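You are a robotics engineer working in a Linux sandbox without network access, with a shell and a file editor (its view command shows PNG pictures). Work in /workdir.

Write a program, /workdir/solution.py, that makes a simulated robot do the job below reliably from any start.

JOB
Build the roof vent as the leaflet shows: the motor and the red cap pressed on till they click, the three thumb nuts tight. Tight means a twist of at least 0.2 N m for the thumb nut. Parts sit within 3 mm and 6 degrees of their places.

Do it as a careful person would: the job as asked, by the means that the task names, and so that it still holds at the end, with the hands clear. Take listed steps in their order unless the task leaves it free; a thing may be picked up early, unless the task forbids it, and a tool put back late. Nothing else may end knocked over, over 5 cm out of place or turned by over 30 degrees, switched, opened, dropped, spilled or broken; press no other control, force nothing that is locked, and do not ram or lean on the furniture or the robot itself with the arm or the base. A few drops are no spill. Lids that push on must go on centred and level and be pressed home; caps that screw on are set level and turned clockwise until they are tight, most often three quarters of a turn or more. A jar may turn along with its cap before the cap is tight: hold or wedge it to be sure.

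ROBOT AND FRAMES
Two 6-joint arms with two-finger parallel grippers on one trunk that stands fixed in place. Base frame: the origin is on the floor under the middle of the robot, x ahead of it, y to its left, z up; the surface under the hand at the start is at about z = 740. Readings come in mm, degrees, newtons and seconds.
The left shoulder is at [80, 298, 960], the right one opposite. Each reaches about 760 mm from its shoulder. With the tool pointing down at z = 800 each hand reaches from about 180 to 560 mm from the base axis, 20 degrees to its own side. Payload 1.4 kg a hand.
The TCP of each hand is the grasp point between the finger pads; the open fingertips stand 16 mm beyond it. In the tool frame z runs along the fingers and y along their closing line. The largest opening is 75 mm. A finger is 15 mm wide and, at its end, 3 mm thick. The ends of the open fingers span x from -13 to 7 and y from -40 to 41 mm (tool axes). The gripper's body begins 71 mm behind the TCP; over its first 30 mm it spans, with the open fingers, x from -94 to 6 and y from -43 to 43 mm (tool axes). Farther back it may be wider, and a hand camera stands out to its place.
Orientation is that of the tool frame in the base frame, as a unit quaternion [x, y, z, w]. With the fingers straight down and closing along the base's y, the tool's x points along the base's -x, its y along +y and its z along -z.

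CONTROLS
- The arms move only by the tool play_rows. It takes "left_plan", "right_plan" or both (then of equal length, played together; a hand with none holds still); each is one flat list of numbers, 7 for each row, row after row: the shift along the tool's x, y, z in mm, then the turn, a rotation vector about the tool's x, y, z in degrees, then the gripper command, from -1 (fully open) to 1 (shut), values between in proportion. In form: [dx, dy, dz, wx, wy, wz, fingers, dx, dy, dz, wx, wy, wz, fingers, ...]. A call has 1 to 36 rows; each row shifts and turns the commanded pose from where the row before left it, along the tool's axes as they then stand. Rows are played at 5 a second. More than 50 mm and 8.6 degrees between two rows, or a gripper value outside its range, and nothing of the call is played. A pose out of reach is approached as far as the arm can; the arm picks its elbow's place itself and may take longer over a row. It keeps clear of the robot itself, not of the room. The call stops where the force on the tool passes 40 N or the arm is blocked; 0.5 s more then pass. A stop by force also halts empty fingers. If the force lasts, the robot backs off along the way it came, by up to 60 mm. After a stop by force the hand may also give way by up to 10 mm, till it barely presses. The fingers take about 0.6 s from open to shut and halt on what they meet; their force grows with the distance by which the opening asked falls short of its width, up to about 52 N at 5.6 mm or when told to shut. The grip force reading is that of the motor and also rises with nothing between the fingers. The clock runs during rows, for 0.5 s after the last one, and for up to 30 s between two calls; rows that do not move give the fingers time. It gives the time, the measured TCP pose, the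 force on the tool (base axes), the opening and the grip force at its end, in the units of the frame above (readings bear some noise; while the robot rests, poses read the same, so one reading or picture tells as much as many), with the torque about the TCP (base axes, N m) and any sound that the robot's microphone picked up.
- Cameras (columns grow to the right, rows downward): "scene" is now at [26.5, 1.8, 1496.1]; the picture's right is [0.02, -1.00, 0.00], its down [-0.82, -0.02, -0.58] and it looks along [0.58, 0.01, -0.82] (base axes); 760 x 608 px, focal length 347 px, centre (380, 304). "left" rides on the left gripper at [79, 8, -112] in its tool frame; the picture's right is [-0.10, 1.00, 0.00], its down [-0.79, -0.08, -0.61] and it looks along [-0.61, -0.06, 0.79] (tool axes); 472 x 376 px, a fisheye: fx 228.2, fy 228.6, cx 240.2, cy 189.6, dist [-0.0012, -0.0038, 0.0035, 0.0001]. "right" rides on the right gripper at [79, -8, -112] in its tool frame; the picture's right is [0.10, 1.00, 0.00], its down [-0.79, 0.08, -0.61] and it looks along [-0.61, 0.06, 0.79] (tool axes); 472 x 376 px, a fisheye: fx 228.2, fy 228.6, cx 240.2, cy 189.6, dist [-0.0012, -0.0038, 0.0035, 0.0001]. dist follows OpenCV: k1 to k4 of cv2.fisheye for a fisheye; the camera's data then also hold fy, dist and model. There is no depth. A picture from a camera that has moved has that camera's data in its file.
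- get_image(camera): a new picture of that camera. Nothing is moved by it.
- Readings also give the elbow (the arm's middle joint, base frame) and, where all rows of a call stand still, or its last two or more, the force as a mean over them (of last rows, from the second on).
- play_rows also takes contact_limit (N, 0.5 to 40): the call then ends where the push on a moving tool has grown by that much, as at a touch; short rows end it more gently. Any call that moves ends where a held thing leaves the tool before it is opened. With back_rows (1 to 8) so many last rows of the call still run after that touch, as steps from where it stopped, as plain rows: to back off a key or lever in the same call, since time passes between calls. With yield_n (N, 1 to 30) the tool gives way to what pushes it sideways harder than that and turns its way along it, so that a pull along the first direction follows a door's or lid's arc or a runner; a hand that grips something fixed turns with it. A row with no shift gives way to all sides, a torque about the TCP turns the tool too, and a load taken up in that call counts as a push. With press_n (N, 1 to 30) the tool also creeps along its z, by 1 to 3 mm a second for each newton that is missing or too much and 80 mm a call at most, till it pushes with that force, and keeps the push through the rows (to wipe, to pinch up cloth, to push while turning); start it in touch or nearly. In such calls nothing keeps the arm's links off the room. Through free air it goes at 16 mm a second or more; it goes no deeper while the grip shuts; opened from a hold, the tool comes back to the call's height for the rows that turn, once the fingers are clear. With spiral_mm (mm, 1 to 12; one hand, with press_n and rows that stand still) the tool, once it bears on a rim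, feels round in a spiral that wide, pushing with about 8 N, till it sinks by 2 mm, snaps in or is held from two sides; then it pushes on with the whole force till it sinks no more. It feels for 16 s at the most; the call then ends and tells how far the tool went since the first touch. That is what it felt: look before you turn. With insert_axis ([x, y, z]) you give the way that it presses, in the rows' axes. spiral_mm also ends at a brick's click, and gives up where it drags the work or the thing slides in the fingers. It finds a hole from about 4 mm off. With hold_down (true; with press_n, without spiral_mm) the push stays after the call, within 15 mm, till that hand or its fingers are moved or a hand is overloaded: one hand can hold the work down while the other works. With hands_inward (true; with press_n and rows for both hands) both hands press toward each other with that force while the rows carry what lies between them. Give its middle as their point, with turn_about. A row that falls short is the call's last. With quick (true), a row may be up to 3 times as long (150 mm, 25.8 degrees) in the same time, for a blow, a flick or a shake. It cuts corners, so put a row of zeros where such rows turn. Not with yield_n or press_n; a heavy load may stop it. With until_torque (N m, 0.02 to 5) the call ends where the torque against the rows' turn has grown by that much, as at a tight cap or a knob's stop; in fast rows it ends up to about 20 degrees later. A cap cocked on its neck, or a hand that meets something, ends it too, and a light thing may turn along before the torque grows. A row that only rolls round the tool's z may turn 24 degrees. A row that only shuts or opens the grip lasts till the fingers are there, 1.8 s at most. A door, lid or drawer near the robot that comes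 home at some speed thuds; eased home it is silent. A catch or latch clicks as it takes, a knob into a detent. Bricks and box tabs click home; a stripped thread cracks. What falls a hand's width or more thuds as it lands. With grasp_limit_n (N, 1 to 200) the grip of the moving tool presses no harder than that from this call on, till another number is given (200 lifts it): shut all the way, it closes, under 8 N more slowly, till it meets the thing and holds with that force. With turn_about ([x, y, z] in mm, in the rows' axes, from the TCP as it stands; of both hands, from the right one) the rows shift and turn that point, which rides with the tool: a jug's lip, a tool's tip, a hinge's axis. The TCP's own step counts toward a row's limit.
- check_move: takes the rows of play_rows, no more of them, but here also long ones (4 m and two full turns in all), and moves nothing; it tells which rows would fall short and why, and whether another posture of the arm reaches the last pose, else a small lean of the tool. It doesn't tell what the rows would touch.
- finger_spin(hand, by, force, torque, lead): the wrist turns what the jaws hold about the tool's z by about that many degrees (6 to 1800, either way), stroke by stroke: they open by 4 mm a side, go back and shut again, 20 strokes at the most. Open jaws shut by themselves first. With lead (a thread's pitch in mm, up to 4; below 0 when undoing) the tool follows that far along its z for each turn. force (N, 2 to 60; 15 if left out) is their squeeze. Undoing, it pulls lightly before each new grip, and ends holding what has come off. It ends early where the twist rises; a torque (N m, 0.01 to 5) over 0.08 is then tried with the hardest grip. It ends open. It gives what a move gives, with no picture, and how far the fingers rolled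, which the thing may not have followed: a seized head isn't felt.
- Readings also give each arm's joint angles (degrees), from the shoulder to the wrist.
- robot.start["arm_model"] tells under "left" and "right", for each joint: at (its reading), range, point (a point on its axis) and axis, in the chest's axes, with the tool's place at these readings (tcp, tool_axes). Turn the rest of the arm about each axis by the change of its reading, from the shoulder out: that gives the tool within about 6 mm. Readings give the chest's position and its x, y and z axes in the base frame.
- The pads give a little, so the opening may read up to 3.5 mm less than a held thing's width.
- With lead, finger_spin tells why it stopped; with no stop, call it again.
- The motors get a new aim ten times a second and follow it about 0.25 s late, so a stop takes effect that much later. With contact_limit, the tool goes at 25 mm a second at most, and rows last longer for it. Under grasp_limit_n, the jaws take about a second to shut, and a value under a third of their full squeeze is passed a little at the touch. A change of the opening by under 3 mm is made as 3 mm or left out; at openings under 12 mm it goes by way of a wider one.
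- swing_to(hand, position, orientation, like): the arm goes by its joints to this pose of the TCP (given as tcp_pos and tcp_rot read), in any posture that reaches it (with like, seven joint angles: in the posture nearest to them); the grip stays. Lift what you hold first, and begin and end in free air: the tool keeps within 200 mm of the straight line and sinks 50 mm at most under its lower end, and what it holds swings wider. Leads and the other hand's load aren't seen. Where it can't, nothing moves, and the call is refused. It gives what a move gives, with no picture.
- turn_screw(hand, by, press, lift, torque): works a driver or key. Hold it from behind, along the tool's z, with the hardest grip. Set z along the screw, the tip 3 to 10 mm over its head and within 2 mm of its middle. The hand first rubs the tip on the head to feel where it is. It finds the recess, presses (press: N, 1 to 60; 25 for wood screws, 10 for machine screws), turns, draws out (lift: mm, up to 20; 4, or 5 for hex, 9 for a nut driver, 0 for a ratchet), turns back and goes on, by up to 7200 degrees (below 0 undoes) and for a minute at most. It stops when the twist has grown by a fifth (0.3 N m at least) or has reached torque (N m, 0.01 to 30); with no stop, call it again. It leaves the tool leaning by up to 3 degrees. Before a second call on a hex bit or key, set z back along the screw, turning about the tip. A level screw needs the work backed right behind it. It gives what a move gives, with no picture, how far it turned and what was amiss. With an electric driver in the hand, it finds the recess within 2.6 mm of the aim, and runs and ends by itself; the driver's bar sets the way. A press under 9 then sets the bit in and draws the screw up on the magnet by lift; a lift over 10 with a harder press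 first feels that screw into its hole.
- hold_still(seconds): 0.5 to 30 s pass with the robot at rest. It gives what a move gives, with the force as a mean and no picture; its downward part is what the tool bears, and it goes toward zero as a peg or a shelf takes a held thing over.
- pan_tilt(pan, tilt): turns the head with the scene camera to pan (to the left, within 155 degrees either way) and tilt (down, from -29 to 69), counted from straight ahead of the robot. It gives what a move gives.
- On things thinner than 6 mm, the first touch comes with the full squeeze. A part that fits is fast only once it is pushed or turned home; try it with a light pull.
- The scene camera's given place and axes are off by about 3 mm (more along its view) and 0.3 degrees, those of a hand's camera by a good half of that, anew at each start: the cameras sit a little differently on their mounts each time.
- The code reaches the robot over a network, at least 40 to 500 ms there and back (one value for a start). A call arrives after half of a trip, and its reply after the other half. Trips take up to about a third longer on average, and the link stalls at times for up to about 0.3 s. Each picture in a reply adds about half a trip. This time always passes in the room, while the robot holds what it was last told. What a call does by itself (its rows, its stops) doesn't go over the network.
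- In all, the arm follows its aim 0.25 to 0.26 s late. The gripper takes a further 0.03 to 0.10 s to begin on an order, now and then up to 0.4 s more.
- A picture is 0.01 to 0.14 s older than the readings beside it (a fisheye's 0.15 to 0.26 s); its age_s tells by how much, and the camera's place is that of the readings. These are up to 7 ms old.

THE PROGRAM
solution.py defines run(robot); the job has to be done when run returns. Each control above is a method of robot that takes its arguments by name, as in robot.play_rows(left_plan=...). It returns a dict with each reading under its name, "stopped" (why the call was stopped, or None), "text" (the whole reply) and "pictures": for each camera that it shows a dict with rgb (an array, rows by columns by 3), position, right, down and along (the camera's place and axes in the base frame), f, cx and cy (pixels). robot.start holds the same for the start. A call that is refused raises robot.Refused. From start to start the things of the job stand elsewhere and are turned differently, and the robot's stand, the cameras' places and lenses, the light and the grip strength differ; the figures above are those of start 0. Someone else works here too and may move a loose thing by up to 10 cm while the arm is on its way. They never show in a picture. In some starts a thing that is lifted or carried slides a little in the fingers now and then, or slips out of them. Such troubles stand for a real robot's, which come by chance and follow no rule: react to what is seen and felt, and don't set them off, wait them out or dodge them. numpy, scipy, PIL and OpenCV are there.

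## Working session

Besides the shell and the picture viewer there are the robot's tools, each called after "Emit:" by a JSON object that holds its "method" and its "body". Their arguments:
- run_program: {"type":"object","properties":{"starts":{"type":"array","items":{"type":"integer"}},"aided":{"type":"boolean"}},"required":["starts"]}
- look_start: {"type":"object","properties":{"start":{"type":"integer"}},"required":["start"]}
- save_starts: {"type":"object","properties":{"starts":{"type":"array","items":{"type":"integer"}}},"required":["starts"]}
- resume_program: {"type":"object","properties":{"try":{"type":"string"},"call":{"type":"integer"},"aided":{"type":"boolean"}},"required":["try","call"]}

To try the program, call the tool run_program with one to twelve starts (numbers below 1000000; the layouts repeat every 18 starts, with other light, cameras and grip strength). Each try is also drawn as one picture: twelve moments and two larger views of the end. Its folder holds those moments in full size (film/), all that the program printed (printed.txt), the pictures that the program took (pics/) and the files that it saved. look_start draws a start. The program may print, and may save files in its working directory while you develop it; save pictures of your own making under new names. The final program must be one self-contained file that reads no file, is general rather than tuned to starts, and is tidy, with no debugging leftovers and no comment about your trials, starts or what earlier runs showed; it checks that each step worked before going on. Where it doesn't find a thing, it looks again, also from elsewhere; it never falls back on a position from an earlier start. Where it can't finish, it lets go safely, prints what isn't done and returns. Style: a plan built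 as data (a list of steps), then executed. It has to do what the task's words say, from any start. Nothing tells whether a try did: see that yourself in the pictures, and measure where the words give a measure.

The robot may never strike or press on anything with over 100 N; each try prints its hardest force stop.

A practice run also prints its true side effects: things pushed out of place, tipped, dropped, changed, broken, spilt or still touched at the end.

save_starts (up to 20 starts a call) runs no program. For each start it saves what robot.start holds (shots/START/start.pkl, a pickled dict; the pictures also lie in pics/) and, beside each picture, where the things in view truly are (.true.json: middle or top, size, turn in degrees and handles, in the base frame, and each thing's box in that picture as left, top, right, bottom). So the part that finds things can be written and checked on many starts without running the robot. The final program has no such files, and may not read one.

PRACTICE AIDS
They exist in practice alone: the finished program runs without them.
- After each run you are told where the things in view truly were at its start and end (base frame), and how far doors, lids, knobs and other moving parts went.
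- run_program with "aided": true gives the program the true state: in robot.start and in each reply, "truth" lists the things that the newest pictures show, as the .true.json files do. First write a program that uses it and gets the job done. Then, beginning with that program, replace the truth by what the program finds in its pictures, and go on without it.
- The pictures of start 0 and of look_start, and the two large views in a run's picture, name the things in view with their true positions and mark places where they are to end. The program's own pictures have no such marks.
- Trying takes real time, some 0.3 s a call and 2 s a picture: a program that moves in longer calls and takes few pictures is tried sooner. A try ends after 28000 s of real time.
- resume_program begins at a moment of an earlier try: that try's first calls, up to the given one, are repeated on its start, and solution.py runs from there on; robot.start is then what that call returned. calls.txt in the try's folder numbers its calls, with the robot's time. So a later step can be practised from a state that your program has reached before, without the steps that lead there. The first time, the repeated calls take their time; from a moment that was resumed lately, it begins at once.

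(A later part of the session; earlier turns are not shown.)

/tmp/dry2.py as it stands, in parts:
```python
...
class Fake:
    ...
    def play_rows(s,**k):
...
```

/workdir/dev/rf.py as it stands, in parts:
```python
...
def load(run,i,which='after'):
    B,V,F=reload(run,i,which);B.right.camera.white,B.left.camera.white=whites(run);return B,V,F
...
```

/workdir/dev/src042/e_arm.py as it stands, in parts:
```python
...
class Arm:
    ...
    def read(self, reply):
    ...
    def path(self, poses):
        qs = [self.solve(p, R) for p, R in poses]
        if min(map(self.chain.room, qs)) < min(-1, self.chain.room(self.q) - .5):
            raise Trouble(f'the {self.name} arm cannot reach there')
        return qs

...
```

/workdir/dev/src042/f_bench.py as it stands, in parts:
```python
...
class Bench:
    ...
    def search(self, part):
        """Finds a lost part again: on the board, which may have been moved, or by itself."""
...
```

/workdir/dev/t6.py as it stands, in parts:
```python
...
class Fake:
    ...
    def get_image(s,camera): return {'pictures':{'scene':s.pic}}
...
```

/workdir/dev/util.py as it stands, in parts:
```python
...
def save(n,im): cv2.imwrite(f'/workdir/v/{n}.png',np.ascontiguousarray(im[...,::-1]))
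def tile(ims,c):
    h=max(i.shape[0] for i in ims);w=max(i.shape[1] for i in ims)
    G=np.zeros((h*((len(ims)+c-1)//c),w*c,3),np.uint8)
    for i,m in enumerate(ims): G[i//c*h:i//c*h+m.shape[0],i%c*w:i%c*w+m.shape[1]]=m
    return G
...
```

Emit:
{"method": "run_program", "body": {"starts": [277,278,279,280,281,282,283,284,285,286,287,288]}}

```text
start 277: the program ran to its end; ended at 1833 s after 773 calls; force stops 0; side effects: none; picture: runs/042_start277/film.png
truly, at the start (base frame, mm): fan wheel middle [621.0, 217.0, 752.0], turned -107.0 degrees; fly screen middle [705.0, 368.0, 764.0], turned -102.0 degrees; vent dome middle [506.0, -245.0, 768.0], turned -79.0 degrees; spacer sleeve middle [444.0, 258.0, 777.0], turned -116.0 degrees; spacer sleeve middle [423.0, 213.0, 777.0], turned -116.0 degrees; spacer sleeve middle [401.0, 167.0, 777.0], turned -116.0 degrees; fan motor middle [463.0, 306.0, 786.0], turned -116.0 degrees; shaft cap middle [413.0, 330.0, 761.0], turned -116.0 degrees; thumb nut middle [394.0, 282.0, 759.0], turned -116.0 degrees; thumb nut middle [372.0, 237.0, 759.0], turned -116.0 degrees; thumb nut middle [350.0, 192.0, 759.0], turned -116.0 degrees; parts board middle [408.0, 247.0, 752.0], turned -116.0 degrees
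truly, at the end (base frame, mm): fly screen middle [580.0, 1.0, 820.0], turned -149.0 degrees; vent dome middle [580.0, 0.0, 854.0], turned -90.0 degrees; spacer sleeve middle [540.0, -66.0, 821.0], turned -149.0 degrees; thumb nut middle [540.0, -67.0, 857.0], turned -172.0 degrees; thumb nut middle [540.0, 67.0, 857.0], turned -150.0 degrees; thumb nut middle [656.0, 0.0, 857.0], turned 148.0 degrees; parts board middle [409.0, 246.0, 752.0], turned -115.0 degrees
nut 0: the thumb nut slipped out of the fingers; trying again
nut 0: held against 0.55 0.22 0.38 0.40 N m
nut 1: held against 0.21 0.22 0.40 0.21 N m
nut 2: held against 0.29 0.22 0.20 0.27 N m
The roof vent is built.

start 278: the program ran to its end; ended at 1844 s after 711 calls; force stops 0; side effects: none; picture: runs/042_start278/film.png
truly, at the start (base frame, mm): fan wheel middle [668.0, 184.0, 752.0], turned -87.0 degrees; fly screen middle [702.0, 356.0, 764.0], turned -77.0 degrees; vent dome middle [533.0, -286.0, 768.0], turned -109.0 degrees; spacer sleeve middle [536.0, 294.0, 777.0], turned -99.0 degrees; spacer sleeve middle [529.0, 244.0, 777.0], turned -99.0 degrees; spacer sleeve middle [521.0, 195.0, 777.0], turned -99.0 degrees; fan motor middle [540.0, 346.0, 786.0], turned -99.0 degrees; shaft cap middle [485.0, 354.0, 761.0], turned -99.0 degrees; thumb nut middle [481.0, 302.0, 759.0], turned -99.0 degrees; thumb nut middle [473.0, 253.0, 759.0], turned -99.0 degrees; thumb nut middle [466.0, 204.0, 759.0], turned -99.0 degrees
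truly, at the end (base frame, mm): fly screen middle [580.0, 1.0, 820.0], turned -109.0 degrees; vent dome middle [579.0, 0.0, 854.0], turned -90.0 degrees; spacer sleeve middle [540.0, -67.0, 821.0], turned -141.0 degrees; thumb nut middle [540.0, -67.0, 857.0], turned -163.0 degrees; thumb nut middle [540.0, 67.0, 857.0], turned -142.0 degrees; thumb nut middle [656.0, 0.0, 857.0], turned -132.0 degrees; parts board middle [501.0, 274.0, 752.0], turned -99.0 degrees
dome: the dome is not where it was; trying again
dome: the dome slipped out of the fingers; trying again
nut 0: held against 0.22 0.22 0.37 0.31 N m
nut 1: held against 0.22 0.22 0.50 0.44 N m
nut 2: held against 0.45 0.29 0.40 0.23 N m
The roof vent is built.

start 279: the program ran to its end; ended at 1652 s after 670 calls; force stops 0; side effects: none; picture: runs/042_start279/film.png
truly, at the start (base frame, mm): fan wheel middle [615.0, 181.0, 752.0], turned -80.0 degrees; fly screen middle [641.0, 380.0, 764.0], turned -76.0 degrees; vent dome middle [454.0, -272.0, 768.0], turned -104.0 degrees; spacer sleeve middle [456.0, 311.0, 777.0], turned -80.0 degrees; spacer sleeve middle [465.0, 262.0, 777.0], turned -80.0 degrees; spacer sleeve middle [474.0, 212.0, 777.0], turned -80.0 degrees; fan motor middle [443.0, 361.0, 786.0], turned -80.0 degrees; shaft cap middle [388.0, 352.0, 761.0], turned -80.0 degrees; thumb nut middle [401.0, 301.0, 759.0], turned -80.0 degrees; thumb nut middle [410.0, 252.0, 759.0], turned -80.0 degrees; thumb nut middle [419.0, 203.0, 759.0], turned -80.0 degrees; parts board middle [433.0, 281.0, 752.0], turned -80.0 degrees
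truly, at the end (base frame, mm): fly screen middle [581.0, 1.0, 820.0], turned -111.0 degrees; vent dome middle [579.0, 0.0, 854.0], turned -90.0 degrees; spacer sleeve middle [541.0, -67.0, 821.0], turned -88.0 degrees; thumb nut middle [540.0, -67.0, 857.0], turned -148.0 degrees; thumb nut middle [540.0, 67.0, 857.0], turned -143.0 degrees; thumb nut middle [656.0, 0.0, 857.0], turned -124.0 degrees; parts board middle [431.0, 282.0, 752.0], turned -80.0 degrees
nut 0: held against 0.27 0.22 0.41 0.40 N m
nut 1: held against 0.22 0.22 0.40 0.40 N m
nut 2: held against 0.22 0.22 0.55 0.40 N m
The roof vent is built.

start 280: the program ran to its end; ended at 1793 s after 750 calls; force stops 0; side effects: none; picture: runs/042_start280/film.png
truly, at the start (base frame, mm): fan wheel middle [728.0, 182.0, 752.0], turned -97.0 degrees; fly screen middle [751.0, 363.0, 764.0], turned -102.0 degrees; vent dome middle [588.0, -280.0, 768.0], turned -109.0 degrees; spacer sleeve middle [486.0, 291.0, 777.0], turned -111.0 degrees; spacer sleeve middle [468.0, 245.0, 777.0], turned -111.0 degrees; spacer sleeve middle [450.0, 198.0, 777.0], turned -111.0 degrees; fan motor middle [501.0, 341.0, 786.0], turned -111.0 degrees; shaft cap middle [449.0, 361.0, 761.0], turned -111.0 degrees; thumb nut middle [434.0, 311.0, 759.0], turned -111.0 degrees; thumb nut middle [416.0, 265.0, 759.0], turned -111.0 degrees; thumb nut middle [398.0, 218.0, 759.0], turned -111.0 degrees; parts board middle [451.0, 278.0, 752.0], turned -111.0 degrees
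truly, at the end (base frame, mm): fly screen middle [580.0, 2.0, 820.0], turned -159.0 degrees; vent dome middle [579.0, 0.0, 854.0], turned -90.0 degrees; spacer sleeve middle [540.0, -67.0, 821.0], turned -145.0 degrees; thumb nut middle [540.0, -67.0, 857.0], turned -176.0 degrees; thumb nut middle [540.0, 67.0, 857.0], turned -36.0 degrees; thumb nut middle [656.0, 0.0, 857.0], turned -152.0 degrees; parts board middle [450.0, 278.0, 752.0], turned -111.0 degrees
nut 0: held against 0.18 0.60 0.61 0.55 N m
nut 1: the thumb nut slipped out of the fingers; trying again
nut 1: held against 0.35 0.22 0.20 0.21 N m
nut 2: held against 0.31 0.22 0.41 0.39 N m
The roof vent is built.

start 281: the program ran to its end; ended at 1638 s after 672 calls; force stops 0; side effects: none; picture: runs/042_start281/film.png
truly, at the start (base frame, mm): fan wheel middle [641.0, 197.0, 752.0], turned -88.0 degrees; fly screen middle [728.0, 356.0, 764.0], turned -77.0 degrees; vent dome middle [555.0, -262.0, 768.0], turned -63.0 degrees; spacer sleeve middle [460.0, 270.0, 777.0], turned -111.0 degrees; spacer sleeve middle [442.0, 223.0, 777.0], turned -111.0 degrees; spacer sleeve middle [424.0, 177.0, 777.0], turned -111.0 degrees; fan motor middle [475.0, 320.0, 786.0], turned -111.0 degrees; shaft cap middle [423.0, 340.0, 761.0], turned -111.0 degrees; thumb nut middle [408.0, 290.0, 759.0], turned -111.0 degrees; thumb nut middle [390.0, 244.0, 759.0], turned -111.0 degrees; thumb nut middle [372.0, 197.0, 759.0], turned -111.0 degrees; parts board middle [425.0, 257.0, 752.0], turned -111.0 degrees
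truly, at the end (base frame, mm): fly screen middle [580.0, 1.0, 820.0], turned -123.0 degrees; vent dome middle [579.0, -1.0, 854.0], turned -90.0 degrees; spacer sleeve middle [540.0, -66.0, 821.0], turned -147.0 degrees; thumb nut middle [541.0, -67.0, 857.0], turned -170.0 degrees; thumb nut middle [540.0, 67.0, 857.0], turned -153.0 degrees; thumb nut middle [656.0, 0.0, 857.0], turned -128.0 degrees; parts board middle [424.0, 257.0, 752.0], turned -111.0 degrees
nut 0: held against 0.22 0.22 0.48 0.46 N m
nut 1: held against 0.22 0.22 0.40 0.40 N m
nut 2: held against 0.22 0.22 0.19 0.28 N m
The roof vent is built.

start 282: the program ran to its end; ended at 1619 s after 686 calls; force stops 0; side effects: none; picture: runs/042_start282/film.png
truly, at the start (base frame, mm): fan wheel middle [552.0, 223.0, 752.0], turned -102.0 degrees; fly screen middle [785.0, 353.0, 764.0], turned -78.0 degrees; vent dome middle [549.0, -275.0, 768.0], turned -60.0 degrees; spacer sleeve middle [425.0, 289.0, 777.0], turned -79.0 degrees; spacer sleeve middle [435.0, 240.0, 777.0], turned -79.0 degrees; spacer sleeve middle [445.0, 190.0, 777.0], turned -79.0 degrees; fan motor middle [411.0, 339.0, 786.0], turned -79.0 degrees; shaft cap middle [356.0, 328.0, 761.0], turned -79.0 degrees; thumb nut middle [370.0, 278.0, 759.0], turned -79.0 degrees; thumb nut middle [380.0, 229.0, 759.0], turned -79.0 degrees; thumb nut middle [390.0, 180.0, 759.0], turned -79.0 degrees; parts board middle [402.0, 259.0, 752.0], turned -79.0 degrees
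truly, at the end (base frame, mm): fly screen middle [580.0, 1.0, 820.0], turned -110.0 degrees; vent dome middle [580.0, 0.0, 854.0], turned -90.0 degrees; spacer sleeve middle [540.0, -67.0, 821.0], turned -107.0 degrees; thumb nut middle [540.0, -67.0, 857.0], turned -175.0 degrees; thumb nut middle [540.0, 67.0, 857.0], turned -127.0 degrees; thumb nut middle [656.0, 0.0, 857.0], turned -116.0 degrees; parts board middle [401.0, 259.0, 752.0], turned -79.0 degrees
nut 0: held against 0.30 0.22 0.40 0.40 N m
nut 1: held against 0.31 0.22 0.33 0.40 N m
nut 2: held against 0.22 0.43 0.58 0.40 N m
The roof vent is built.

start 283: the program ran to its end; ended at 1807 s after 709 calls; force stops 0; side effects: none; picture: runs/042_start283/film.png
truly, at the start (base frame, mm): fan wheel middle [620.0, 295.0, 752.0], turned -83.0 degrees; fly screen middle [706.0, 477.0, 764.0], turned -94.0 degrees; vent dome middle [538.0, -199.0, 768.0], turned -67.0 degrees; spacer sleeve middle [435.0, 270.0, 777.0], turned -125.0 degrees; spacer sleeve middle [407.0, 229.0, 777.0], turned -125.0 degrees; spacer sleeve middle [378.0, 188.0, 777.0], turned -125.0 degrees; fan motor middle [462.0, 315.0, 786.0], turned -125.0 degrees; shaft cap middle [416.0, 347.0, 761.0], turned -125.0 degrees; thumb nut middle [390.0, 302.0, 759.0], turned -125.0 degrees; thumb nut middle [361.0, 261.0, 759.0], turned -125.0 degrees; thumb nut middle [332.0, 220.0, 759.0], turned -125.0 degrees; parts board middle [398.0, 265.0, 752.0], turned -125.0 degrees
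truly, at the end (base frame, mm): fly screen middle [580.0, 102.0, 820.0], turned -154.0 degrees; vent dome middle [578.0, 100.0, 854.0], turned -90.0 degrees; spacer sleeve middle [540.0, 33.0, 821.0], turned -147.0 degrees; thumb nut middle [540.0, 34.0, 857.0], turned -180.0 degrees; thumb nut middle [540.0, 167.0, 857.0], turned -150.0 degrees; thumb nut middle [656.0, 100.0, 857.0], turned -125.0 degrees; parts board middle [397.0, 266.0, 752.0], turned -125.0 degrees
nut 0: held against 0.22 0.22 0.40 0.40 N m
nut 1: the thumb nut slipped out of the fingers; trying again
nut 1: the thumb nut slipped out of the fingers; trying again
nut 1: held against 0.22 0.22 0.40 0.40 N m
nut 2: held against 0.22 0.22 0.40 0.40 N m
The roof vent is built.

start 284: the program ran to its end; ended at 1827 s after 805 calls; force stops 0; side effects: none; picture: runs/042_start284/film.png
truly, at the start (base frame, mm): fan wheel middle [650.0, 228.0, 752.0], turned -102.0 degrees; fly screen middle [686.0, 380.0, 764.0], turned -96.0 degrees; vent dome middle [566.0, -233.0, 768.0], turned -54.0 degrees; spacer sleeve middle [535.0, 301.0, 777.0], turned -98.0 degrees; spacer sleeve middle [529.0, 252.0, 777.0], turned -98.0 degrees; spacer sleeve middle [522.0, 202.0, 777.0], turned -98.0 degrees; fan motor middle [538.0, 353.0, 786.0], turned -98.0 degrees; shaft cap middle [482.0, 361.0, 761.0], turned -98.0 degrees; thumb nut middle [480.0, 309.0, 759.0], turned -98.0 degrees; thumb nut middle [473.0, 259.0, 759.0], turned -98.0 degrees; thumb nut middle [466.0, 210.0, 759.0], turned -98.0 degrees; parts board middle [504.0, 280.0, 752.0], turned -98.0 degrees
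truly, at the end (base frame, mm): fly screen middle [580.0, 1.0, 820.0], turned -154.0 degrees; vent dome middle [580.0, 0.0, 854.0], turned -90.0 degrees; spacer sleeve middle [540.0, -67.0, 821.0], turned -136.0 degrees; thumb nut middle [540.0, -67.0, 857.0], turned -168.0 degrees; thumb nut middle [540.0, 67.0, 857.0], turned -156.0 degrees; thumb nut middle [656.0, 0.0, 857.0], turned -139.0 degrees; parts board middle [502.0, 280.0, 752.0], turned -98.0 degrees
nut 0: held against 0.29 0.22 0.52 0.47 N m
nut 1: held against 0.19 0.40 0.22 0.40 N m
nut 2: held against 0.22 0.21 0.26 0.23 N m
The roof vent is built.

start 285: the program ran to its end; ended at 2065 s after 826 calls; force stops 0; side effects: none; picture: runs/042_start285/film.png
truly, at the start (base frame, mm): fan wheel middle [640.0, 209.0, 752.0], turned -101.0 degrees; fly screen middle [662.0, 379.0, 764.0], turned -82.0 degrees; vent dome middle [507.0, -246.0, 768.0], turned -105.0 degrees; spacer sleeve middle [480.0, 305.0, 777.0], turned -75.0 degrees; spacer sleeve middle [493.0, 256.0, 777.0], turned -75.0 degrees; spacer sleeve middle [507.0, 208.0, 777.0], turned -75.0 degrees; fan motor middle [463.0, 354.0, 786.0], turned -75.0 degrees; shaft cap middle [409.0, 339.0, 761.0], turned -75.0 degrees; thumb nut middle [426.0, 290.0, 759.0], turned -75.0 degrees; thumb nut middle [439.0, 242.0, 759.0], turned -75.0 degrees; thumb nut middle [453.0, 193.0, 759.0], turned -75.0 degrees; parts board middle [460.0, 273.0, 752.0], turned -75.0 degrees
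truly, at the end (base frame, mm): fly screen middle [579.0, 0.0, 820.0], turned -129.0 degrees; vent dome middle [580.0, 0.0, 854.0], turned -90.0 degrees; spacer sleeve middle [541.0, -66.0, 821.0], turned -107.0 degrees; thumb nut middle [541.0, -67.0, 857.0], turned -136.0 degrees; thumb nut middle [540.0, 67.0, 857.0], turned 178.0 degrees; thumb nut middle [656.0, 0.0, 857.0], turned -109.0 degrees; parts board middle [458.0, 273.0, 752.0], turned -75.0 degrees
nut 0: held against 0.22 0.30 0.34 0.38 N m
nut 1: the thumb nut slipped out of the fingers; trying again
nut 1: the thumb nut slipped out of the fingers; trying again
nut 1: the thumb nut slipped out of the fingers; trying again
nut 1: held against 0.47 0.22 0.22 0.40 N m
nut 2: held against 0.26 0.42 0.29 0.22 N m
The roof vent is built.

start 286: the program ran to its end; ended at 1711 s after 675 calls; force stops 0; side effects: none; picture: runs/042_start286/film.png
truly, at the start (base frame, mm): fan wheel middle [678.0, 179.0, 752.0], turned -101.0 degrees; fly screen middle [740.0, 376.0, 764.0], turned -98.0 degrees; vent dome middle [516.0, -309.0, 768.0], turned -84.0 degrees; spacer sleeve middle [493.0, 217.0, 777.0], turned -121.0 degrees; spacer sleeve middle [467.0, 174.0, 777.0], turned -121.0 degrees; spacer sleeve middle [441.0, 131.0, 777.0], turned -121.0 degrees; fan motor middle [516.0, 264.0, 786.0], turned -121.0 degrees; shaft cap middle [468.0, 293.0, 761.0], turned -121.0 degrees; thumb nut middle [445.0, 246.0, 759.0], turned -121.0 degrees; thumb nut middle [419.0, 203.0, 759.0], turned -121.0 degrees; thumb nut middle [393.0, 160.0, 759.0], turned -121.0 degrees; parts board middle [456.0, 210.0, 752.0], turned -121.0 degrees
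truly, at the end (base frame, mm): fly screen middle [581.0, 1.0, 820.0], turned -157.0 degrees; vent dome middle [579.0, 0.0, 854.0], turned -90.0 degrees; spacer sleeve middle [541.0, -67.0, 821.0], turned -160.0 degrees; thumb nut middle [540.0, -67.0, 857.0], turned -178.0 degrees; thumb nut middle [540.0, 67.0, 857.0], turned -162.0 degrees; thumb nut middle [656.0, 0.0, 857.0], turned -153.0 degrees; parts board middle [454.0, 210.0, 752.0], turned -121.0 degrees
dome: the dome is not where it was; trying again
nut 0: held against 0.22 0.22 0.40 0.40 N m
nut 1: held against 0.19 0.22 0.31 0.32 N m
nut 2: held against 0.31 0.22 0.56 0.60 N m
The roof vent is built.

start 287: the program ran to its end; ended at 1740 s after 707 calls; force stops 0; side effects: none; picture: runs/042_start287/film.png
truly, at the start (base frame, mm): fan wheel middle [673.0, 218.0, 752.0], turned -120.0 degrees; fly screen middle [705.0, 378.0, 764.0], turned -103.0 degrees; vent dome middle [526.0, -302.0, 768.0], turned -88.0 degrees; spacer sleeve middle [493.0, 305.0, 777.0], turned -76.0 degrees; spacer sleeve middle [505.0, 256.0, 777.0], turned -76.0 degrees; spacer sleeve middle [517.0, 208.0, 777.0], turned -76.0 degrees; fan motor middle [477.0, 354.0, 786.0], turned -76.0 degrees; shaft cap middle [423.0, 341.0, 761.0], turned -76.0 degrees; thumb nut middle [439.0, 291.0, 759.0], turned -76.0 degrees; thumb nut middle [451.0, 243.0, 759.0], turned -76.0 degrees; thumb nut middle [463.0, 194.0, 759.0], turned -76.0 degrees; parts board middle [472.0, 274.0, 752.0], turned -76.0 degrees
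truly, at the end (base frame, mm): fly screen middle [580.0, 1.0, 820.0], turned -149.0 degrees; vent dome middle [580.0, 0.0, 854.0], turned -90.0 degrees; spacer sleeve middle [540.0, -66.0, 821.0], turned -112.0 degrees; thumb nut middle [541.0, -66.0, 857.0], turned -137.0 degrees; thumb nut middle [540.0, 67.0, 857.0], turned -118.0 degrees; thumb nut middle [656.0, 0.0, 857.0], turned -113.0 degrees; parts board middle [470.0, 274.0, 752.0], turned -76.0 degrees
nut 0: held against 0.34 0.22 0.29 0.31 N m
nut 1: held against 0.39 0.22 0.29 0.40 N m
nut 2: held against 0.22 0.22 0.23 0.40 N m
The roof vent is built.

start 288: the program ran to its end; ended at 1571 s after 697 calls; force stops 0; side effects: none; picture: runs/042_start288/film.png
truly, at the start (base frame, mm): fan wheel middle [627.0, 190.0, 752.0], turned -73.0 degrees; fly screen middle [667.0, 397.0, 764.0], turned -61.0 degrees; vent dome middle [559.0, -236.0, 768.0], turned -93.0 degrees; spacer sleeve middle [479.0, 293.0, 777.0], turned -80.0 degrees; spacer sleeve middle [488.0, 244.0, 777.0], turned -80.0 degrees; spacer sleeve middle [496.0, 195.0, 777.0], turned -80.0 degrees; fan motor middle [467.0, 344.0, 786.0], turned -80.0 degrees; shaft cap middle [411.0, 334.0, 761.0], turned -80.0 degrees; thumb nut middle [424.0, 284.0, 759.0], turned -80.0 degrees; thumb nut middle [432.0, 235.0, 759.0], turned -80.0 degrees; thumb nut middle [441.0, 185.0, 759.0], turned -80.0 degrees; parts board middle [456.0, 264.0, 752.0], turned -80.0 degrees
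truly, at the end (base frame, mm): fly screen middle [581.0, 1.0, 820.0], turned -111.0 degrees; vent dome middle [580.0, 0.0, 854.0], turned -90.0 degrees; spacer sleeve middle [541.0, -66.0, 821.0], turned -118.0 degrees; thumb nut middle [540.0, -67.0, 857.0], turned -138.0 degrees; thumb nut middle [540.0, 67.0, 857.0], turned -126.0 degrees; thumb nut middle [656.0, 0.0, 857.0], turned -118.0 degrees; parts board middle [453.0, 264.0, 752.0], turned -80.0 degrees
nut 0: held against 0.23 0.22 0.52 0.65 N m
nut 1: held against 0.41 0.22 0.30 0.40 N m
nut 2: held against 0.19 0.28 0.40 0.40 N m
The roof vent is built.
```

```bash
cd /workdir; cat dev/seat.py; ls runs/042_start285 runs/042_start285/film; head -3 runs/042_start285/calls.txt | cut -c1-250; cmp solution.py runs/042_start285/solution.py && echo same
```

```text
import sys,re,glob
for run in sorted(glob.glob(f'/workdir/runs/{sys.argv[1]}_*')):
    for part in open(run+'/debug.txt').read().split(' STEP ')[9:]:
        Ls=part.split('\n');S=[l for l in Ls if 'STROKE' in l]
        if not S: continue
        y0=int(re.search(r' y(\S+) t',[l for l in Ls if 'sight foot' in l][-1])[1])
        M=[re.search(r'STROKE (\S+).* grip (\S+) T (\S+) F.* nut (\S+) TRUE.* y(\S+) t\S+ f(\S+)',l) for l in S];M=[m for m in M if m]
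        tot=[];y=y0;a=0
        for m in M: d=(y-int(m[5])+20)%360-20;a+=d;y=int(m[5]);tot.append((a,d,m))
        k=next(i for i in range(len(tot)) if tot[i][0]>tot[-1][0]-45)
        print(run[-3:],part[:5],'y0',y0,'total',tot[-1][0],':',*[f"{a-2160}{'!' if m[1]!='None' else '(%s)'%m[3]}" for a,d,m in tot[k:k+8]])
runs/042_start285:
calls.txt
film
film.png
pics
printed.txt
solution.py

runs/042_start285/film:
00_0s.png
01_62s.png
02_114s.png
03_186s.png
04_296s.png
05_467s.png
06_760s.png
07_937s.png
08_1141s.png
09_1399s.png
10_1726s.png
11_2065s.png
1 2.9 s play_rows
2 7.7 s play_rows
3 9.1 s pan_tilt
same
```

View /workdir/runs/042_start285/film.png

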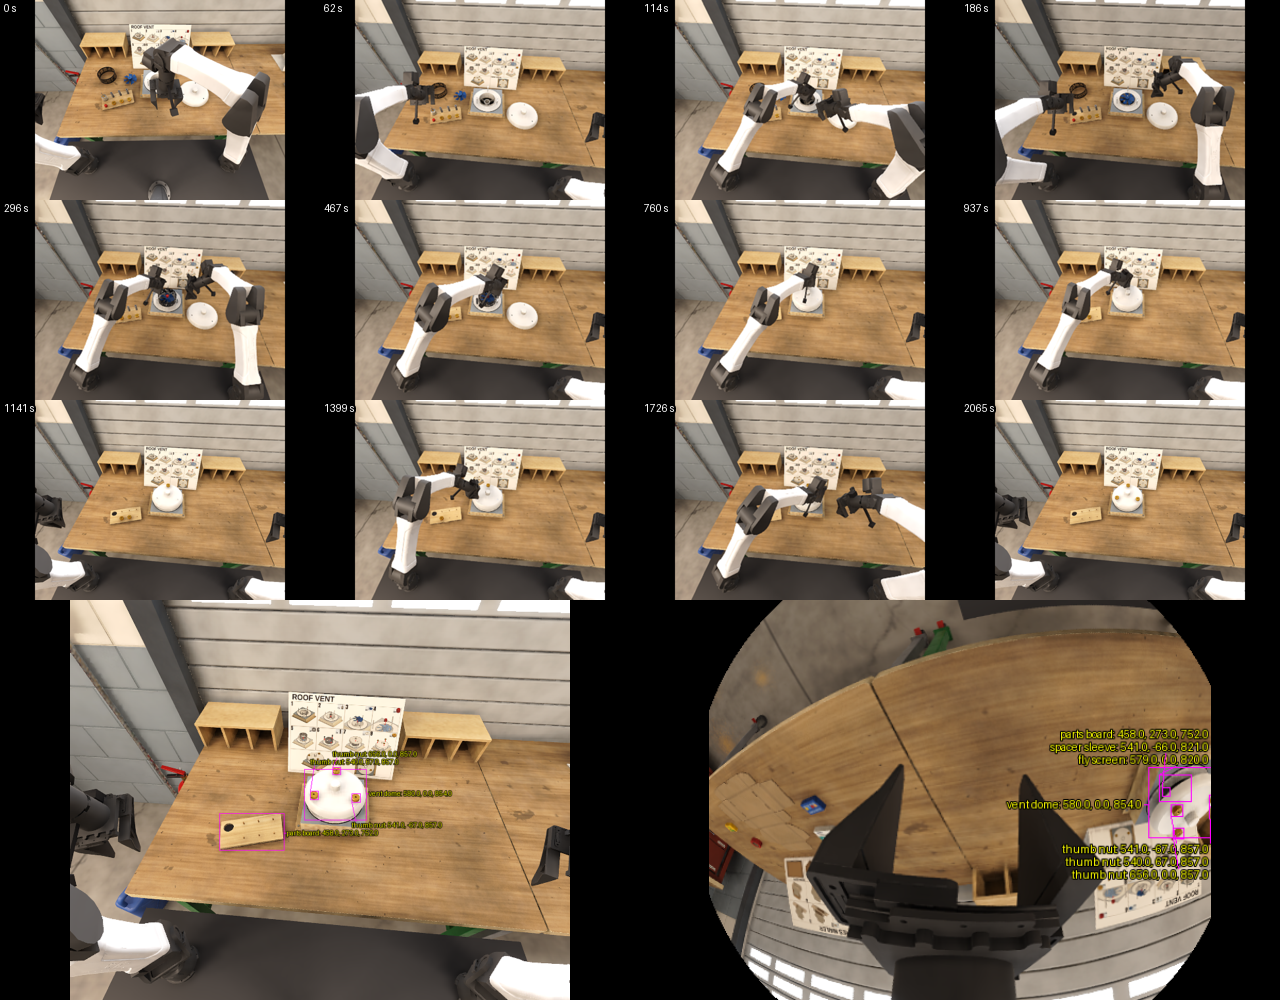

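```bash
cd /workdir && python3 dev/seat.py 036 | cut -c1-170; python3 dev/seat.py 035 | cut -c1-170 | head -20; ls runs/042_start277/pics | wc -l; ls runs/042_start277/pics | tail -4; cat runs/042_start277/pics/$(ls runs/042_start277/pics | grep json | tail -1); sed -n 255,300p runs/042_start277/calls.txt | tr '\n' ';'
```

```text
198 nut 0 y0 -87 total 2194 : 8(0.22) 32(0.67) 33(0.57) 34(0.59)
198 nut 1 y0 -85 total 2201 : 29(0.44) 36(0.15) 39! 39! 40(0.23) 41(0.24)
198 nut 2 y0 -103 total 2201 : 25(0.44) 37! 40(0.42) 41(0.4) 41!
199 nut 0 y0 -97 total 2197 : 23! 25! 26! 37!
199 nut 1 y0 -93 total 2205 : 37! 37! 41! 45(0.34)
199 nut 2 y0 -112 total 2207 : 42(0.4) 45(0.39) 47(0.36) 47(0.37)
201 nut 0 y0 -92 total 2194 : 19! 22! 33(0.15) 33(0.15) 33! 33(0.14) 34! 34(0.21)
201 nut 1 y0 -90 total 2201 : 26(0.26) 27! 40(0.33) 41(0.21)
201 nut 2 y0 -102 total 2201 : 29(0.22) 40(0.27) 40(0.36) 41!
202 nut 0 y0 -94 total 2197 : 6(0.15) 17! 18! 32! 37!
202 nut 1 y0 -92 total 2202 : 29! 31! 37! 42!
202 nut 2 y0 -88 total 2197 : 19! 17! 35! 37!
203 nut 0 y0 -61 total 2192 : 3(0.14) 25(0.41) 25! 26! 30! 32(0.42)
203 nut 1 y0 -59 total 2199 : 29(0.35) 30! 32! 39(0.23)
203 nut 2 y0 -72 total 2203 : 30(0.09) 32! 41(0.44) 42(0.36) 43(0.5)
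204 nut 0 y0 -99 total 2201 : 25! 39(0.43) 41(0.48) 41(0.5)
204 nut 1 y0 -96 total 2203 : 41(0.52) 42! 42! 43!
204 nut 2 y0 -113 total 2209 : 38(0.38) 46(0.28) 48(0.41) 49!
205 nut 0 y0 -77 total 2187 : 2(0.2) 22! 26(0.22) 27(0.22)
205 nut 1 y0 -147 total 2191 : 25(0.38) 27! 30(0.37) 31(0.34)
205 nut 2 y0 -132 total 2193 : 25(0.28) 31(0.18) 32(0.1) 32! 33!
206 nut 0 y0 -103 total 2194 : -2(0.1) 15! 20! 33(0.24) 34!
206 nut 1 y0 -110 total 2198 : 19! 23! 38(0.36) 38!
206 nut 2 y0 -129 total 2198 : 29(0.33) 32! 34! 38!
207 nut 0 y0 -86 total 2189 : 13! 23! 28! 29!
207 nut 1 y0 -86 total 2198 : 16! 21! 38(0.14) 38! 38!
207 nut 2 y0 -103 total 2198 : 24! 26! 34! 38!
208 nut 0 y0 -119 total 2195 : 11(0.21) 33! 34(0.65) 35(0.57)
208 nut 1 y0 -120 total 2201 : 30(0.29) 33! 40(0.28) 41(0.39)
208 nut 2 y0 -132 total 2209 : 39(0.31) 39! 49(0.46) 49!
209 nut 0 y0 -95 total 2196 : 5(0.18) 31! 33! 36!
209 nut 1 y0 -116 total 2205 : 27! 30! 44(0.34) 45!
209 nut 2 y0 -134 total 2195 : 22! 25! 37! 35!
186 nut 0 y0 -102 total 2191 : 26(0.45) 26! 29! 31!
186 nut 1 y0 -98 total 2201 : 31! 38! 41(0.53) 41!
186 nut 2 y0 -114 total 2199 : 34(0.46) 34! 39(0.18)
187 nut 0 y0 -94 total 2194 : -7(0.14) 28(0.6) 28! 33(0.23) 34(0.23)
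187 nut 1 y0 -142 total 2202 : 29! 30! 40(0.14) 41(0.18) 42(0.12) 42!
187 nut 2 y0 -135 total 2204 : 28(0.13) 42(0.45) 43(0.43) 44(0.51) 44!
188 nut 0 y0 -104 total 2196 : -3(0.15) 18! 34(0.29) 34(0.21) 36(0.34)
188 nut 1 y0 -106 total 2201 : 28(0.27) 28! 39(0.59) 41(0.41)
188 nut 2 y0 -124 total 2200 : 26(0.28) 38! 39! 40(0.26)
189 nut 0 y0 -88 total 2193 : -7(0.1) 14! 25! 33(0.51) 33!
189 nut 1 y0 -86 total 2192 : 30(0.4) 30! 32! 32!
189 nut 2 y0 -117 total 2194 : 26! 31! 34! 34!
190 nut 0 y0 -125 total 2193 : 5(0.22) 15! 33! 33!
190 nut 1 y0 -121 total 2201 : 28! 29! 41(0.45) 41!
190 nut 2 y0 -134 total 2200 : 31! 31! 39! 40!
191 nut 0 y0 -93 total 2184 : 6(0.12) 17! 18! 23(0.34) 24!
191 nut 1 y0 -116 total 2196 : 21! 31! 34! 36!
191 nut 2 y0 -132 total 2194 : 22! 26! 33(0.11) 33! 34!
192 nut 0 y0 -80 total 2194 : 12(0.31) 31(0.43) 33(0.49) 34(0.45)
192 nut 1 y0 -67 total 2202 : 34(0.24) 37! 40(0.43) 41(0.53) 42(0.41)
520
829_left.json
829_left.png
832_left.json
832_left.png
{"position": [508.9, 70.6, 885.6], "right": [0.9725, 0.2243, 0.0638], "down": [-0.0578, -0.0332, 0.9978], "along": [0.2259, -0.9739, -0.0194], "f": 228.2, "cx": 240.2, "cy": 189.6, "fy": 228.6, "dist": [-0.0012, -0.0038, 0.0035, 0.0001], "model": "fisheye", "age_s": 0.231}255 500.8 s play_rows;256 500.9 s get_image;257 501.1 s get_image;258 504.0 s play_rows;259 506.2 s play_rows;260 507.4 s play_rows;261 508.2 s swing_to;262 510.6 s play_rows;263 510.7 s get_image;264 510.9 s get_image;265 517.0 s play_rows;266 517.1 s get_image;267 522.9 s play_rows;268 523.0 s get_image;269 525.9 s play_rows;270 526.0 s get_image;271 527.8 s play_rows;272 530.4 s play_rows;273 532.8 s play_rows;274 538.0 s play_rows;275 540.6 s play_rows;276 541.5 s swing_to;277 542.9 s play_rows;278 544.1 s play_rows;279 548.5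 s play_rows;280 549.6 s pan_tilt;281 549.6 s get_image;282 556.0 s play_rows;283 556.0 s get_image;284 561.4 s play_rows;285 561.4 s get_image;286 569.6 s play_rows;287 576.0 s play_rows;288 576.1 s get_image;289 578.2 s play_rows;290 579.3 s play_rows;291 580.4 s play_rows;292 581.4 s play_rows;293 583.4 s play_rows;294 585.5 s play_rows;295 594.2 s play_rows;296 595.2 s play_rows;297 596.2 s play_rows;298 597.0 s swing_to;299 598.0 s play_rows;300 599.0 s play_rows;
```

```bash
cd /workdir && cat > dev/past.py <<'E'
import sys,glob,json,re,numpy as np
def turns(run):
    P=[(int(f.split('/')[-1].split('_')[0]),f.split('_')[-1][:-5],json.load(open(f))) for f in glob.glob(run+'/pics/*.json')]
    P=sorted([p for p in P if p[1]!='scene'],key=lambda p:p[0]);hd=lambda d:np.degrees(np.arctan2(d['right'][1],d['right'][0]))
    pair=[i for i in range(len(P)-1) if P[i][1]=='left' and P[i+1][1]=='right' and P[i+1][0]==P[i][0]+1]
    out=[]
    for a,b in zip(pair,pair[1:]+[len(P)]):
        if b-a>20 and sum(p[2]['position'][2]>870 and p[2]['position'][2]<915 for p in P[a+2:a+20])>16:
            k=pair.index(a)-1;c=pair[k]
            while k>0 and pair[k]-pair[k-1]<=4: k-=1
            out.append((hd(P[c][2])-hd(P[pair[k]-1][2]),P[c][0],P[pair[k]-1][0]))
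    return out[-3:]
if sys.argv[1]=='check':
    for run in sorted(glob.glob('runs/036_*')):
        L=open(run+'/debug.txt').read()
        if 'STROKE' not in L: continue
        y=float(re.search(r'SURVEY parts board \[.*?\] (\S+)',L)[1]);y0=[int(re.search(r' y(\S+) t',[l for l in p.split('\n') if 'sight foot' in l][-1])[1]) for p in L.split(' STEP ')[9:]]
        print(run[-3:],[round((y+t[0]-b+180)%360-180) for t,b in zip(turns(run),y0)])
else:
    E={277:(-116,148,-150,-172),278:(-99,-132,-142,-163),279:(-80,-124,-143,-148),280:(-111,-152,-36,-176),281:(-111,-128,-153,-170),282:(-79,-116,-127,-175),283:(-125,-125,-150,-180),284:(-98,-139,-156,-168),285:(-75,-109,178,-136),286:(-121,-153,-162,-178),287:(-76,-113,-118,-137),288:(-80,-118,-126,-138)}
    for s,(y,*e) in E.items():
        T=turns(f'runs/042_start{s}');print(s,[round((y+t[0]-b+180)%360-180) for t,b in zip(T,e)],[t[1] for t in T])
E
python3 dev/past.py check; python3 dev/past.py run
```

```text
198 [3, 1, 0]
199 [0, -2, -3]
201 [3, 0, -7]
202 [-1, -3, 4]
203 [1, 1, -3]
204 [7, -1, 1]
205 [-4, 4, -5]
206 [-4, 4, 5]
207 [0, -19]
208 [1, 1, -6]
209 [5, 1, -1]
277 [137, 32, 33] [397, 610, 733]
278 [26, 36, 38] [376, 552, 672]
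279 [38, 57, 43] [336, 503, 624]
280 [32, -67, 38] [318, 539, 660]
281 [40, 38, 36] [329, 502, 632]
282 [35, 46, 50] [324, 517, 638]
283 [32, -17, 39] [319, 544, 667]
284 [33, 50, 44] [330, 586, 738]
285 [27, 54, 38] [330, 650, 781]
286 [34, 42, 41] [327, 510, 631]
287 [31, 36, 38] [344, 528, 657]
288 [34, 43, 37] [331, 535, 659]
```

```bash
cd /workdir && python3 - <<'E'
import glob,json,cv2,numpy as np,sys
sys.path.insert(0,'dev');from util import *
ims=[]
for s,a,b in ((285,455,645),):
    P=sorted((int(f.split('/')[-1].split('_')[0]),f) for f in glob.glob(f'runs/042_start{s}/pics/*.json'))
    for n,f in P:
        if a<=n<=b:
            d=json.load(open(f));print(n,f.split('_')[-1][:-5],np.round(d['position']).astype(int),end='; ')
            if 'left' in f and d['position'][2]<830:
                im=cv2.imread(f[:-4]+'png')[::-1,::-1,::-1][130:330,110:350];ims.append(cv2.putText(cv2.resize(np.ascontiguousarray(im),None,fx=1.6,fy=1.6),str(n),(5,25),0,.8,(255,255,0),2))
save('a',tile(ims,5))
E
```

```text
455 left [516   9 881]; 461 left [514  10 881]; 464 left [513  10 880]; 467 left [514  10 882]; 472 left [514  10 882]; 477 left [513   8 881]; 483 left [514  11 881]; 486 left [513  10 880]; 489 left [512  11 880]; 492 left [512  11 881]; 495 left [513  10 880]; 498 left [512   9 880]; 507 left [513   7 880]; 513 left [513  10 881]; 517 left [514   9 878]; 520 left [514  10 881]; 527 left [514  10 879]; 532 left [512  10 881]; 537 left [514   9 882]; 544 left [515   8 880]; 548 left [512  10 880]; 552 left [514   8 879]; 556 left [514   8 880]; 561 left [514  10 879]; 564 left [545  92 877]; 567 left [286 268 975]; 569 left [298 267 811]; 571 left [297 267 785]; 580 scene [  29    7 1499]; 582 left [354 342 846]; 584 left [322 174 847]; 586 left [352 258 915];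 588 left [284 201 975]; 590 left [300 208 814]; 592 left [297 207 787]; 600 scene [  29    7 1499]; 602 left [352 341 846]; 604 left [320 176 845]; 606 left [348 258 914]; 608 left [308 331 974]; 610 left [319 324 813]; 612 left [318 324 786]; 621 scene [  29    7 1499]; 623 left [353 342 844]; 625 left [322 175 845]; 627 left [351 257 915]; 629 left [311 142 976]; 631 left [324 154 814]; 633 left [324 152 786]; 639 left [404 104 908]; 640 right [ 376 -195  966]; 
```

View /workdir/v/a.png

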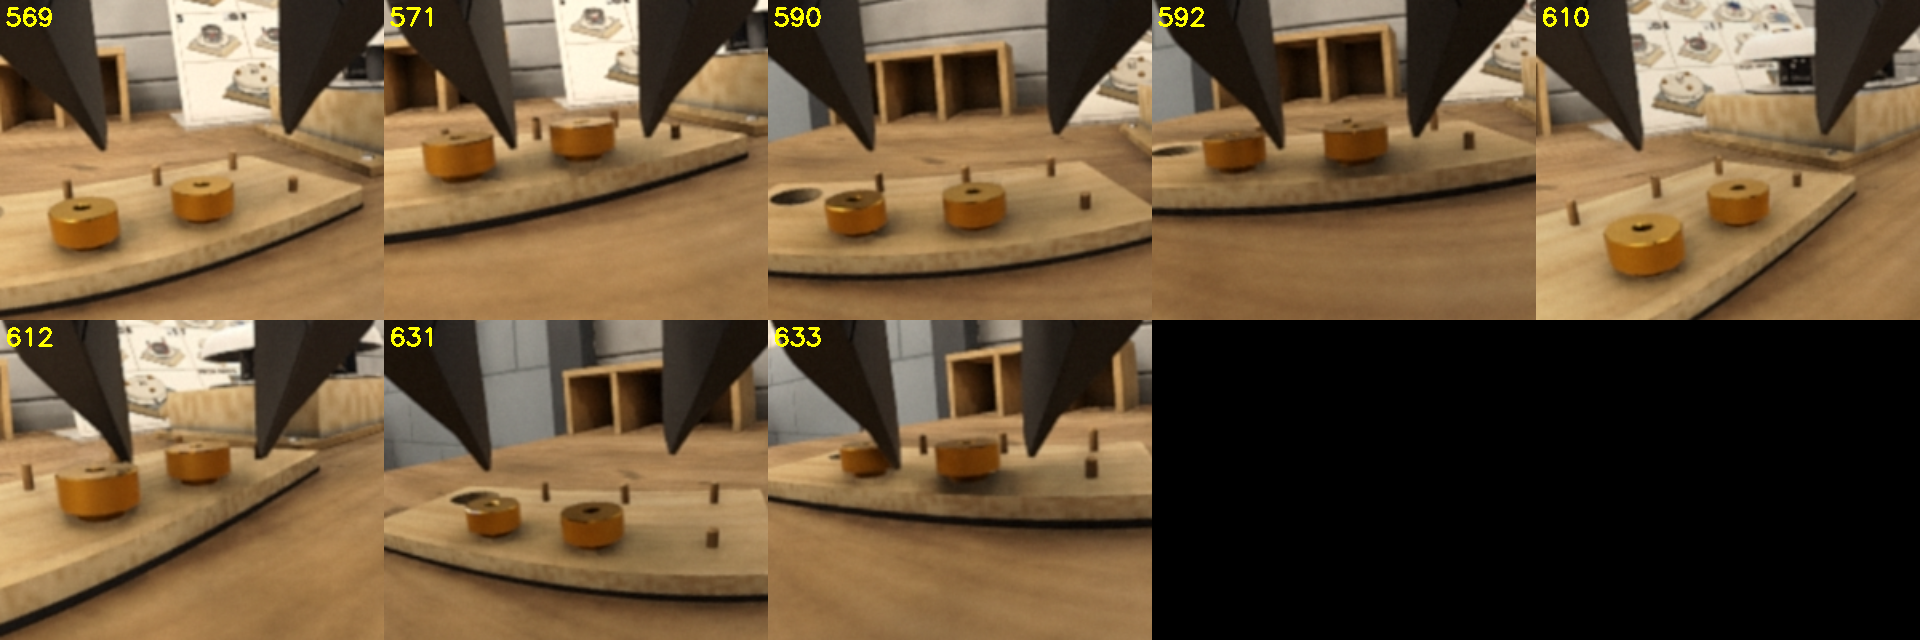

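```bash
cd /workdir && cp solution.py dev/final042.py && cat > solution.py <<'E'
def run(robot):
    s = robot.start
    print({k: s.get(k) for k in ('t', 'left_tcp_pos', 'left_tcp_rot', 'left_finger_gap', 'left_grip_force')})
    r = robot.get_image(camera='left')
    print([(t['centre'], t['yaw'], t['tilt']) for t in r.get('truth') or [] if 'nut' in t['name']])
E
sed -n 536,544p runs/042_start280/calls.txt | tr '\n' ';'; echo; sed -n 569,581p runs/042_start285/calls.txt | tr '\n' ';'
```

```text
536 1217.1 s play_rows;537 1218.0 s swing_to;538 1222.9 s play_rows;539 1223.0 s get_image;540 1228.7 s play_rows;541 1233.3 s play_rows;542 1233.6 s get_image;543 1239.2 s play_rows;544 1243.9 s play_rows;
569 1270.8 s play_rows;570 1271.0 s get_image;571 1277.0 s play_rows;572 1277.3 s get_image;573 1289.4 s play_rows;574 1289.7 s get_image;575 1297.0 s play_rows;576 1297.3 s get_image;577 1300.0 s play_rows;578 1300.4 s get_image;579 1302.0 s play_rows;580 1304.3 s play_rows;581 1306.5 s play_rows;
```

```bash
cd /workdir && python3 - <<'E'
import glob
for s,want in ((280,(539,540,542,543)),(285,(571,580,592,612,633))):
    C=[l.split() for l in open(f'runs/042_start{s}/calls.txt')];G=[c for c in C if c[-1]=='get_image']
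    P=sorted(int(f.split('/')[-1].split('_')[0]) for f in glob.glob(f'runs/042_start{s}/pics/*.json'));P=[p for p in P if p>0]
    print(s,len(C),len(G),len(P),[(p,g[0]) for p,g in zip(P,G) if p in want])
    k=next(int(g[0]) for p,g in zip(P,G) if p==want[0]);print('; '.join(' '.join(c) for c in C[k-2:k+10]))
E
```

```text
280 750 242 242 [(539, '485'), (540, '486')]
484 1053.0 s play_rows; 485 1053.2 s get_image; 486 1053.4 s get_image; 487 1060.7 s play_rows; 488 1062.6 s play_rows; 489 1063.9 s play_rows; 490 1064.0 s get_image; 491 1064.3 s get_image; 492 1072.6 s play_rows; 493 1073.5 s swing_to; 494 1076.9 s play_rows; 495 1077.1 s get_image
285 826 258 258 [(571, '516'), (580, '525'), (592, '537'), (612, '557'), (633, '578')]
515 1123.6 s play_rows; 516 1123.9 s get_image; 517 1127.1 s play_rows; 518 1128.1 s swing_to; 519 1130.4 s play_rows; 520 1132.7 s play_rows; 521 1133.8 s swing_to; 522 1135.3 s play_rows; 523 1139.8 s play_rows; 524 1141.1 s pan_tilt; 525 1141.4 s get_image; 526 1147.5 s play_rows
```

Emit:
{"method": "resume_program", "body": {"try": "042_start280", "call": 486, "aided": true}}

```text
start 280: the program ran to its end; ended at 1054 s after 1 calls; force stops 0; side effects: vent nut1 is still touched; picture: runs/043_start280/film.png
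truly, at the start (base frame, mm): fan wheel middle [728.0, 182.0, 752.0], turned -97.0 degrees; fly screen middle [751.0, 363.0, 764.0], turned -102.0 degrees; vent dome middle [588.0, -280.0, 768.0], turned -109.0 degrees; spacer sleeve middle [486.0, 291.0, 777.0], turned -111.0 degrees; spacer sleeve middle [468.0, 245.0, 777.0], turned -111.0 degrees; spacer sleeve middle [450.0, 198.0, 777.0], turned -111.0 degrees; fan motor middle [501.0, 341.0, 786.0], turned -111.0 degrees; shaft cap middle [449.0, 361.0, 761.0], turned -111.0 degrees; thumb nut middle [434.0, 311.0, 759.0], turned -111.0 degrees; thumb nut middle [416.0, 265.0, 759.0], turned -111.0 degrees; thumb nut middle [398.0, 218.0, 759.0], turned -111.0 degrees; parts board middle [451.0, 278.0, 752.0], turned -111.0 degrees
truly, at the end (base frame, mm): vent dome middle [579.0, 0.0, 854.0], turned -90.0 degrees; spacer sleeve middle [540.0, -67.0, 821.0], turned -145.0 degrees; spacer sleeve middle [541.0, 67.0, 821.0], turned -177.0 degrees; thumb nut middle [433.0, 311.0, 759.0], turned -111.0 degrees; thumb nut middle [541.0, 67.0, 863.0], turned 2.0 degrees; thumb nut middle [656.0, 0.0, 857.0], turned -152.0 degrees; parts board middle [450.0, 278.0, 752.0], turned -111.0 degrees; leaflet middle [906.0, -31.0, 873.0], turned -91.0 degrees
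{'t': 1053.4, 'left_tcp_pos': [531.9, 65.8, 885.0], 'left_tcp_rot': [0.076, 0.911, -0.057, 0.401], 'left_finger_gap': 25.2, 'left_grip_force': 37.6}
[([433.0, 311.0, 759.0], -111.0, 0), ([541.0, 67.0, 863.0], 2.0, 0), ([656.0, 0.0, 857.0], -152.0, 0)]
```

```bash
cd /workdir && cat > solution.py <<'E'
import numpy as np
from scipy.spatial.transform import Rotation
def run(robot):
    def tell(r):
        T = robot.get_image(camera='left').get('truth') or []
        print(r['left_tcp_pos'], r['left_finger_gap'], r['left_grip_force'], r['left_contact_force'],
              [(t['centre'], t['yaw'], t['tilt']) for t in T if 'nut' in t['name'] and 220 < t['centre'][1] < 265])
    r = robot.start
    tell(r)
    for _ in range(4):
        up = np.array([0, 0, 5.]) @ Rotation.from_quat(r['left_tcp_rot']).as_matrix()
        r = robot.play_rows(left_plan=[*up, 0, 0, 0, 1, 0, 0, 0, 0, 0, 0, 1])
        tell(r)
E
```

```text
(no output)
```

```bash
cd /workdir && cp dev/final042.py solution.py && cmp solution.py runs/042_start288/solution.py && cat src/*.py | cmp - solution.py && echo "restored, identical to the tested program" && python3 - <<'E'
import glob,json,cv2,numpy as np,sys
sys.path.insert(0,'dev');from util import *
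ims=[]
for s in range(277,289):
    P=sorted((int(f.split('/')[-1].split('_')[0]),f.split('_')[-1][:-4],f) for f in glob.glob(f'runs/042_start{s}/pics/*.png'))
    P=[p for p in P if p[1]!='scene']
    pair=lambda i:P[i][1]=='right' and P[i-1][1]=='left' and P[i][0]==P[i-1][0]+1
    k=next(i for i in range(60,len(P)) if P[i][1]=='right' and not pair(i) and P[i+1][1]=='right')
    j=max(i for i in range(k) if pair(i))
    im=cv2.imread(P[j][2])[::-1,::-1,::-1][175:370,110:350]
    ims.append(cv2.putText(cv2.resize(np.ascontiguousarray(im),None,fx=2,fy=2,interpolation=cv2.INTER_CUBIC),str(s),(5,25),0,.8,(255,255,0),2))
save('a',tile(ims,4))
E
```

```text
restored, identical to the tested program
```

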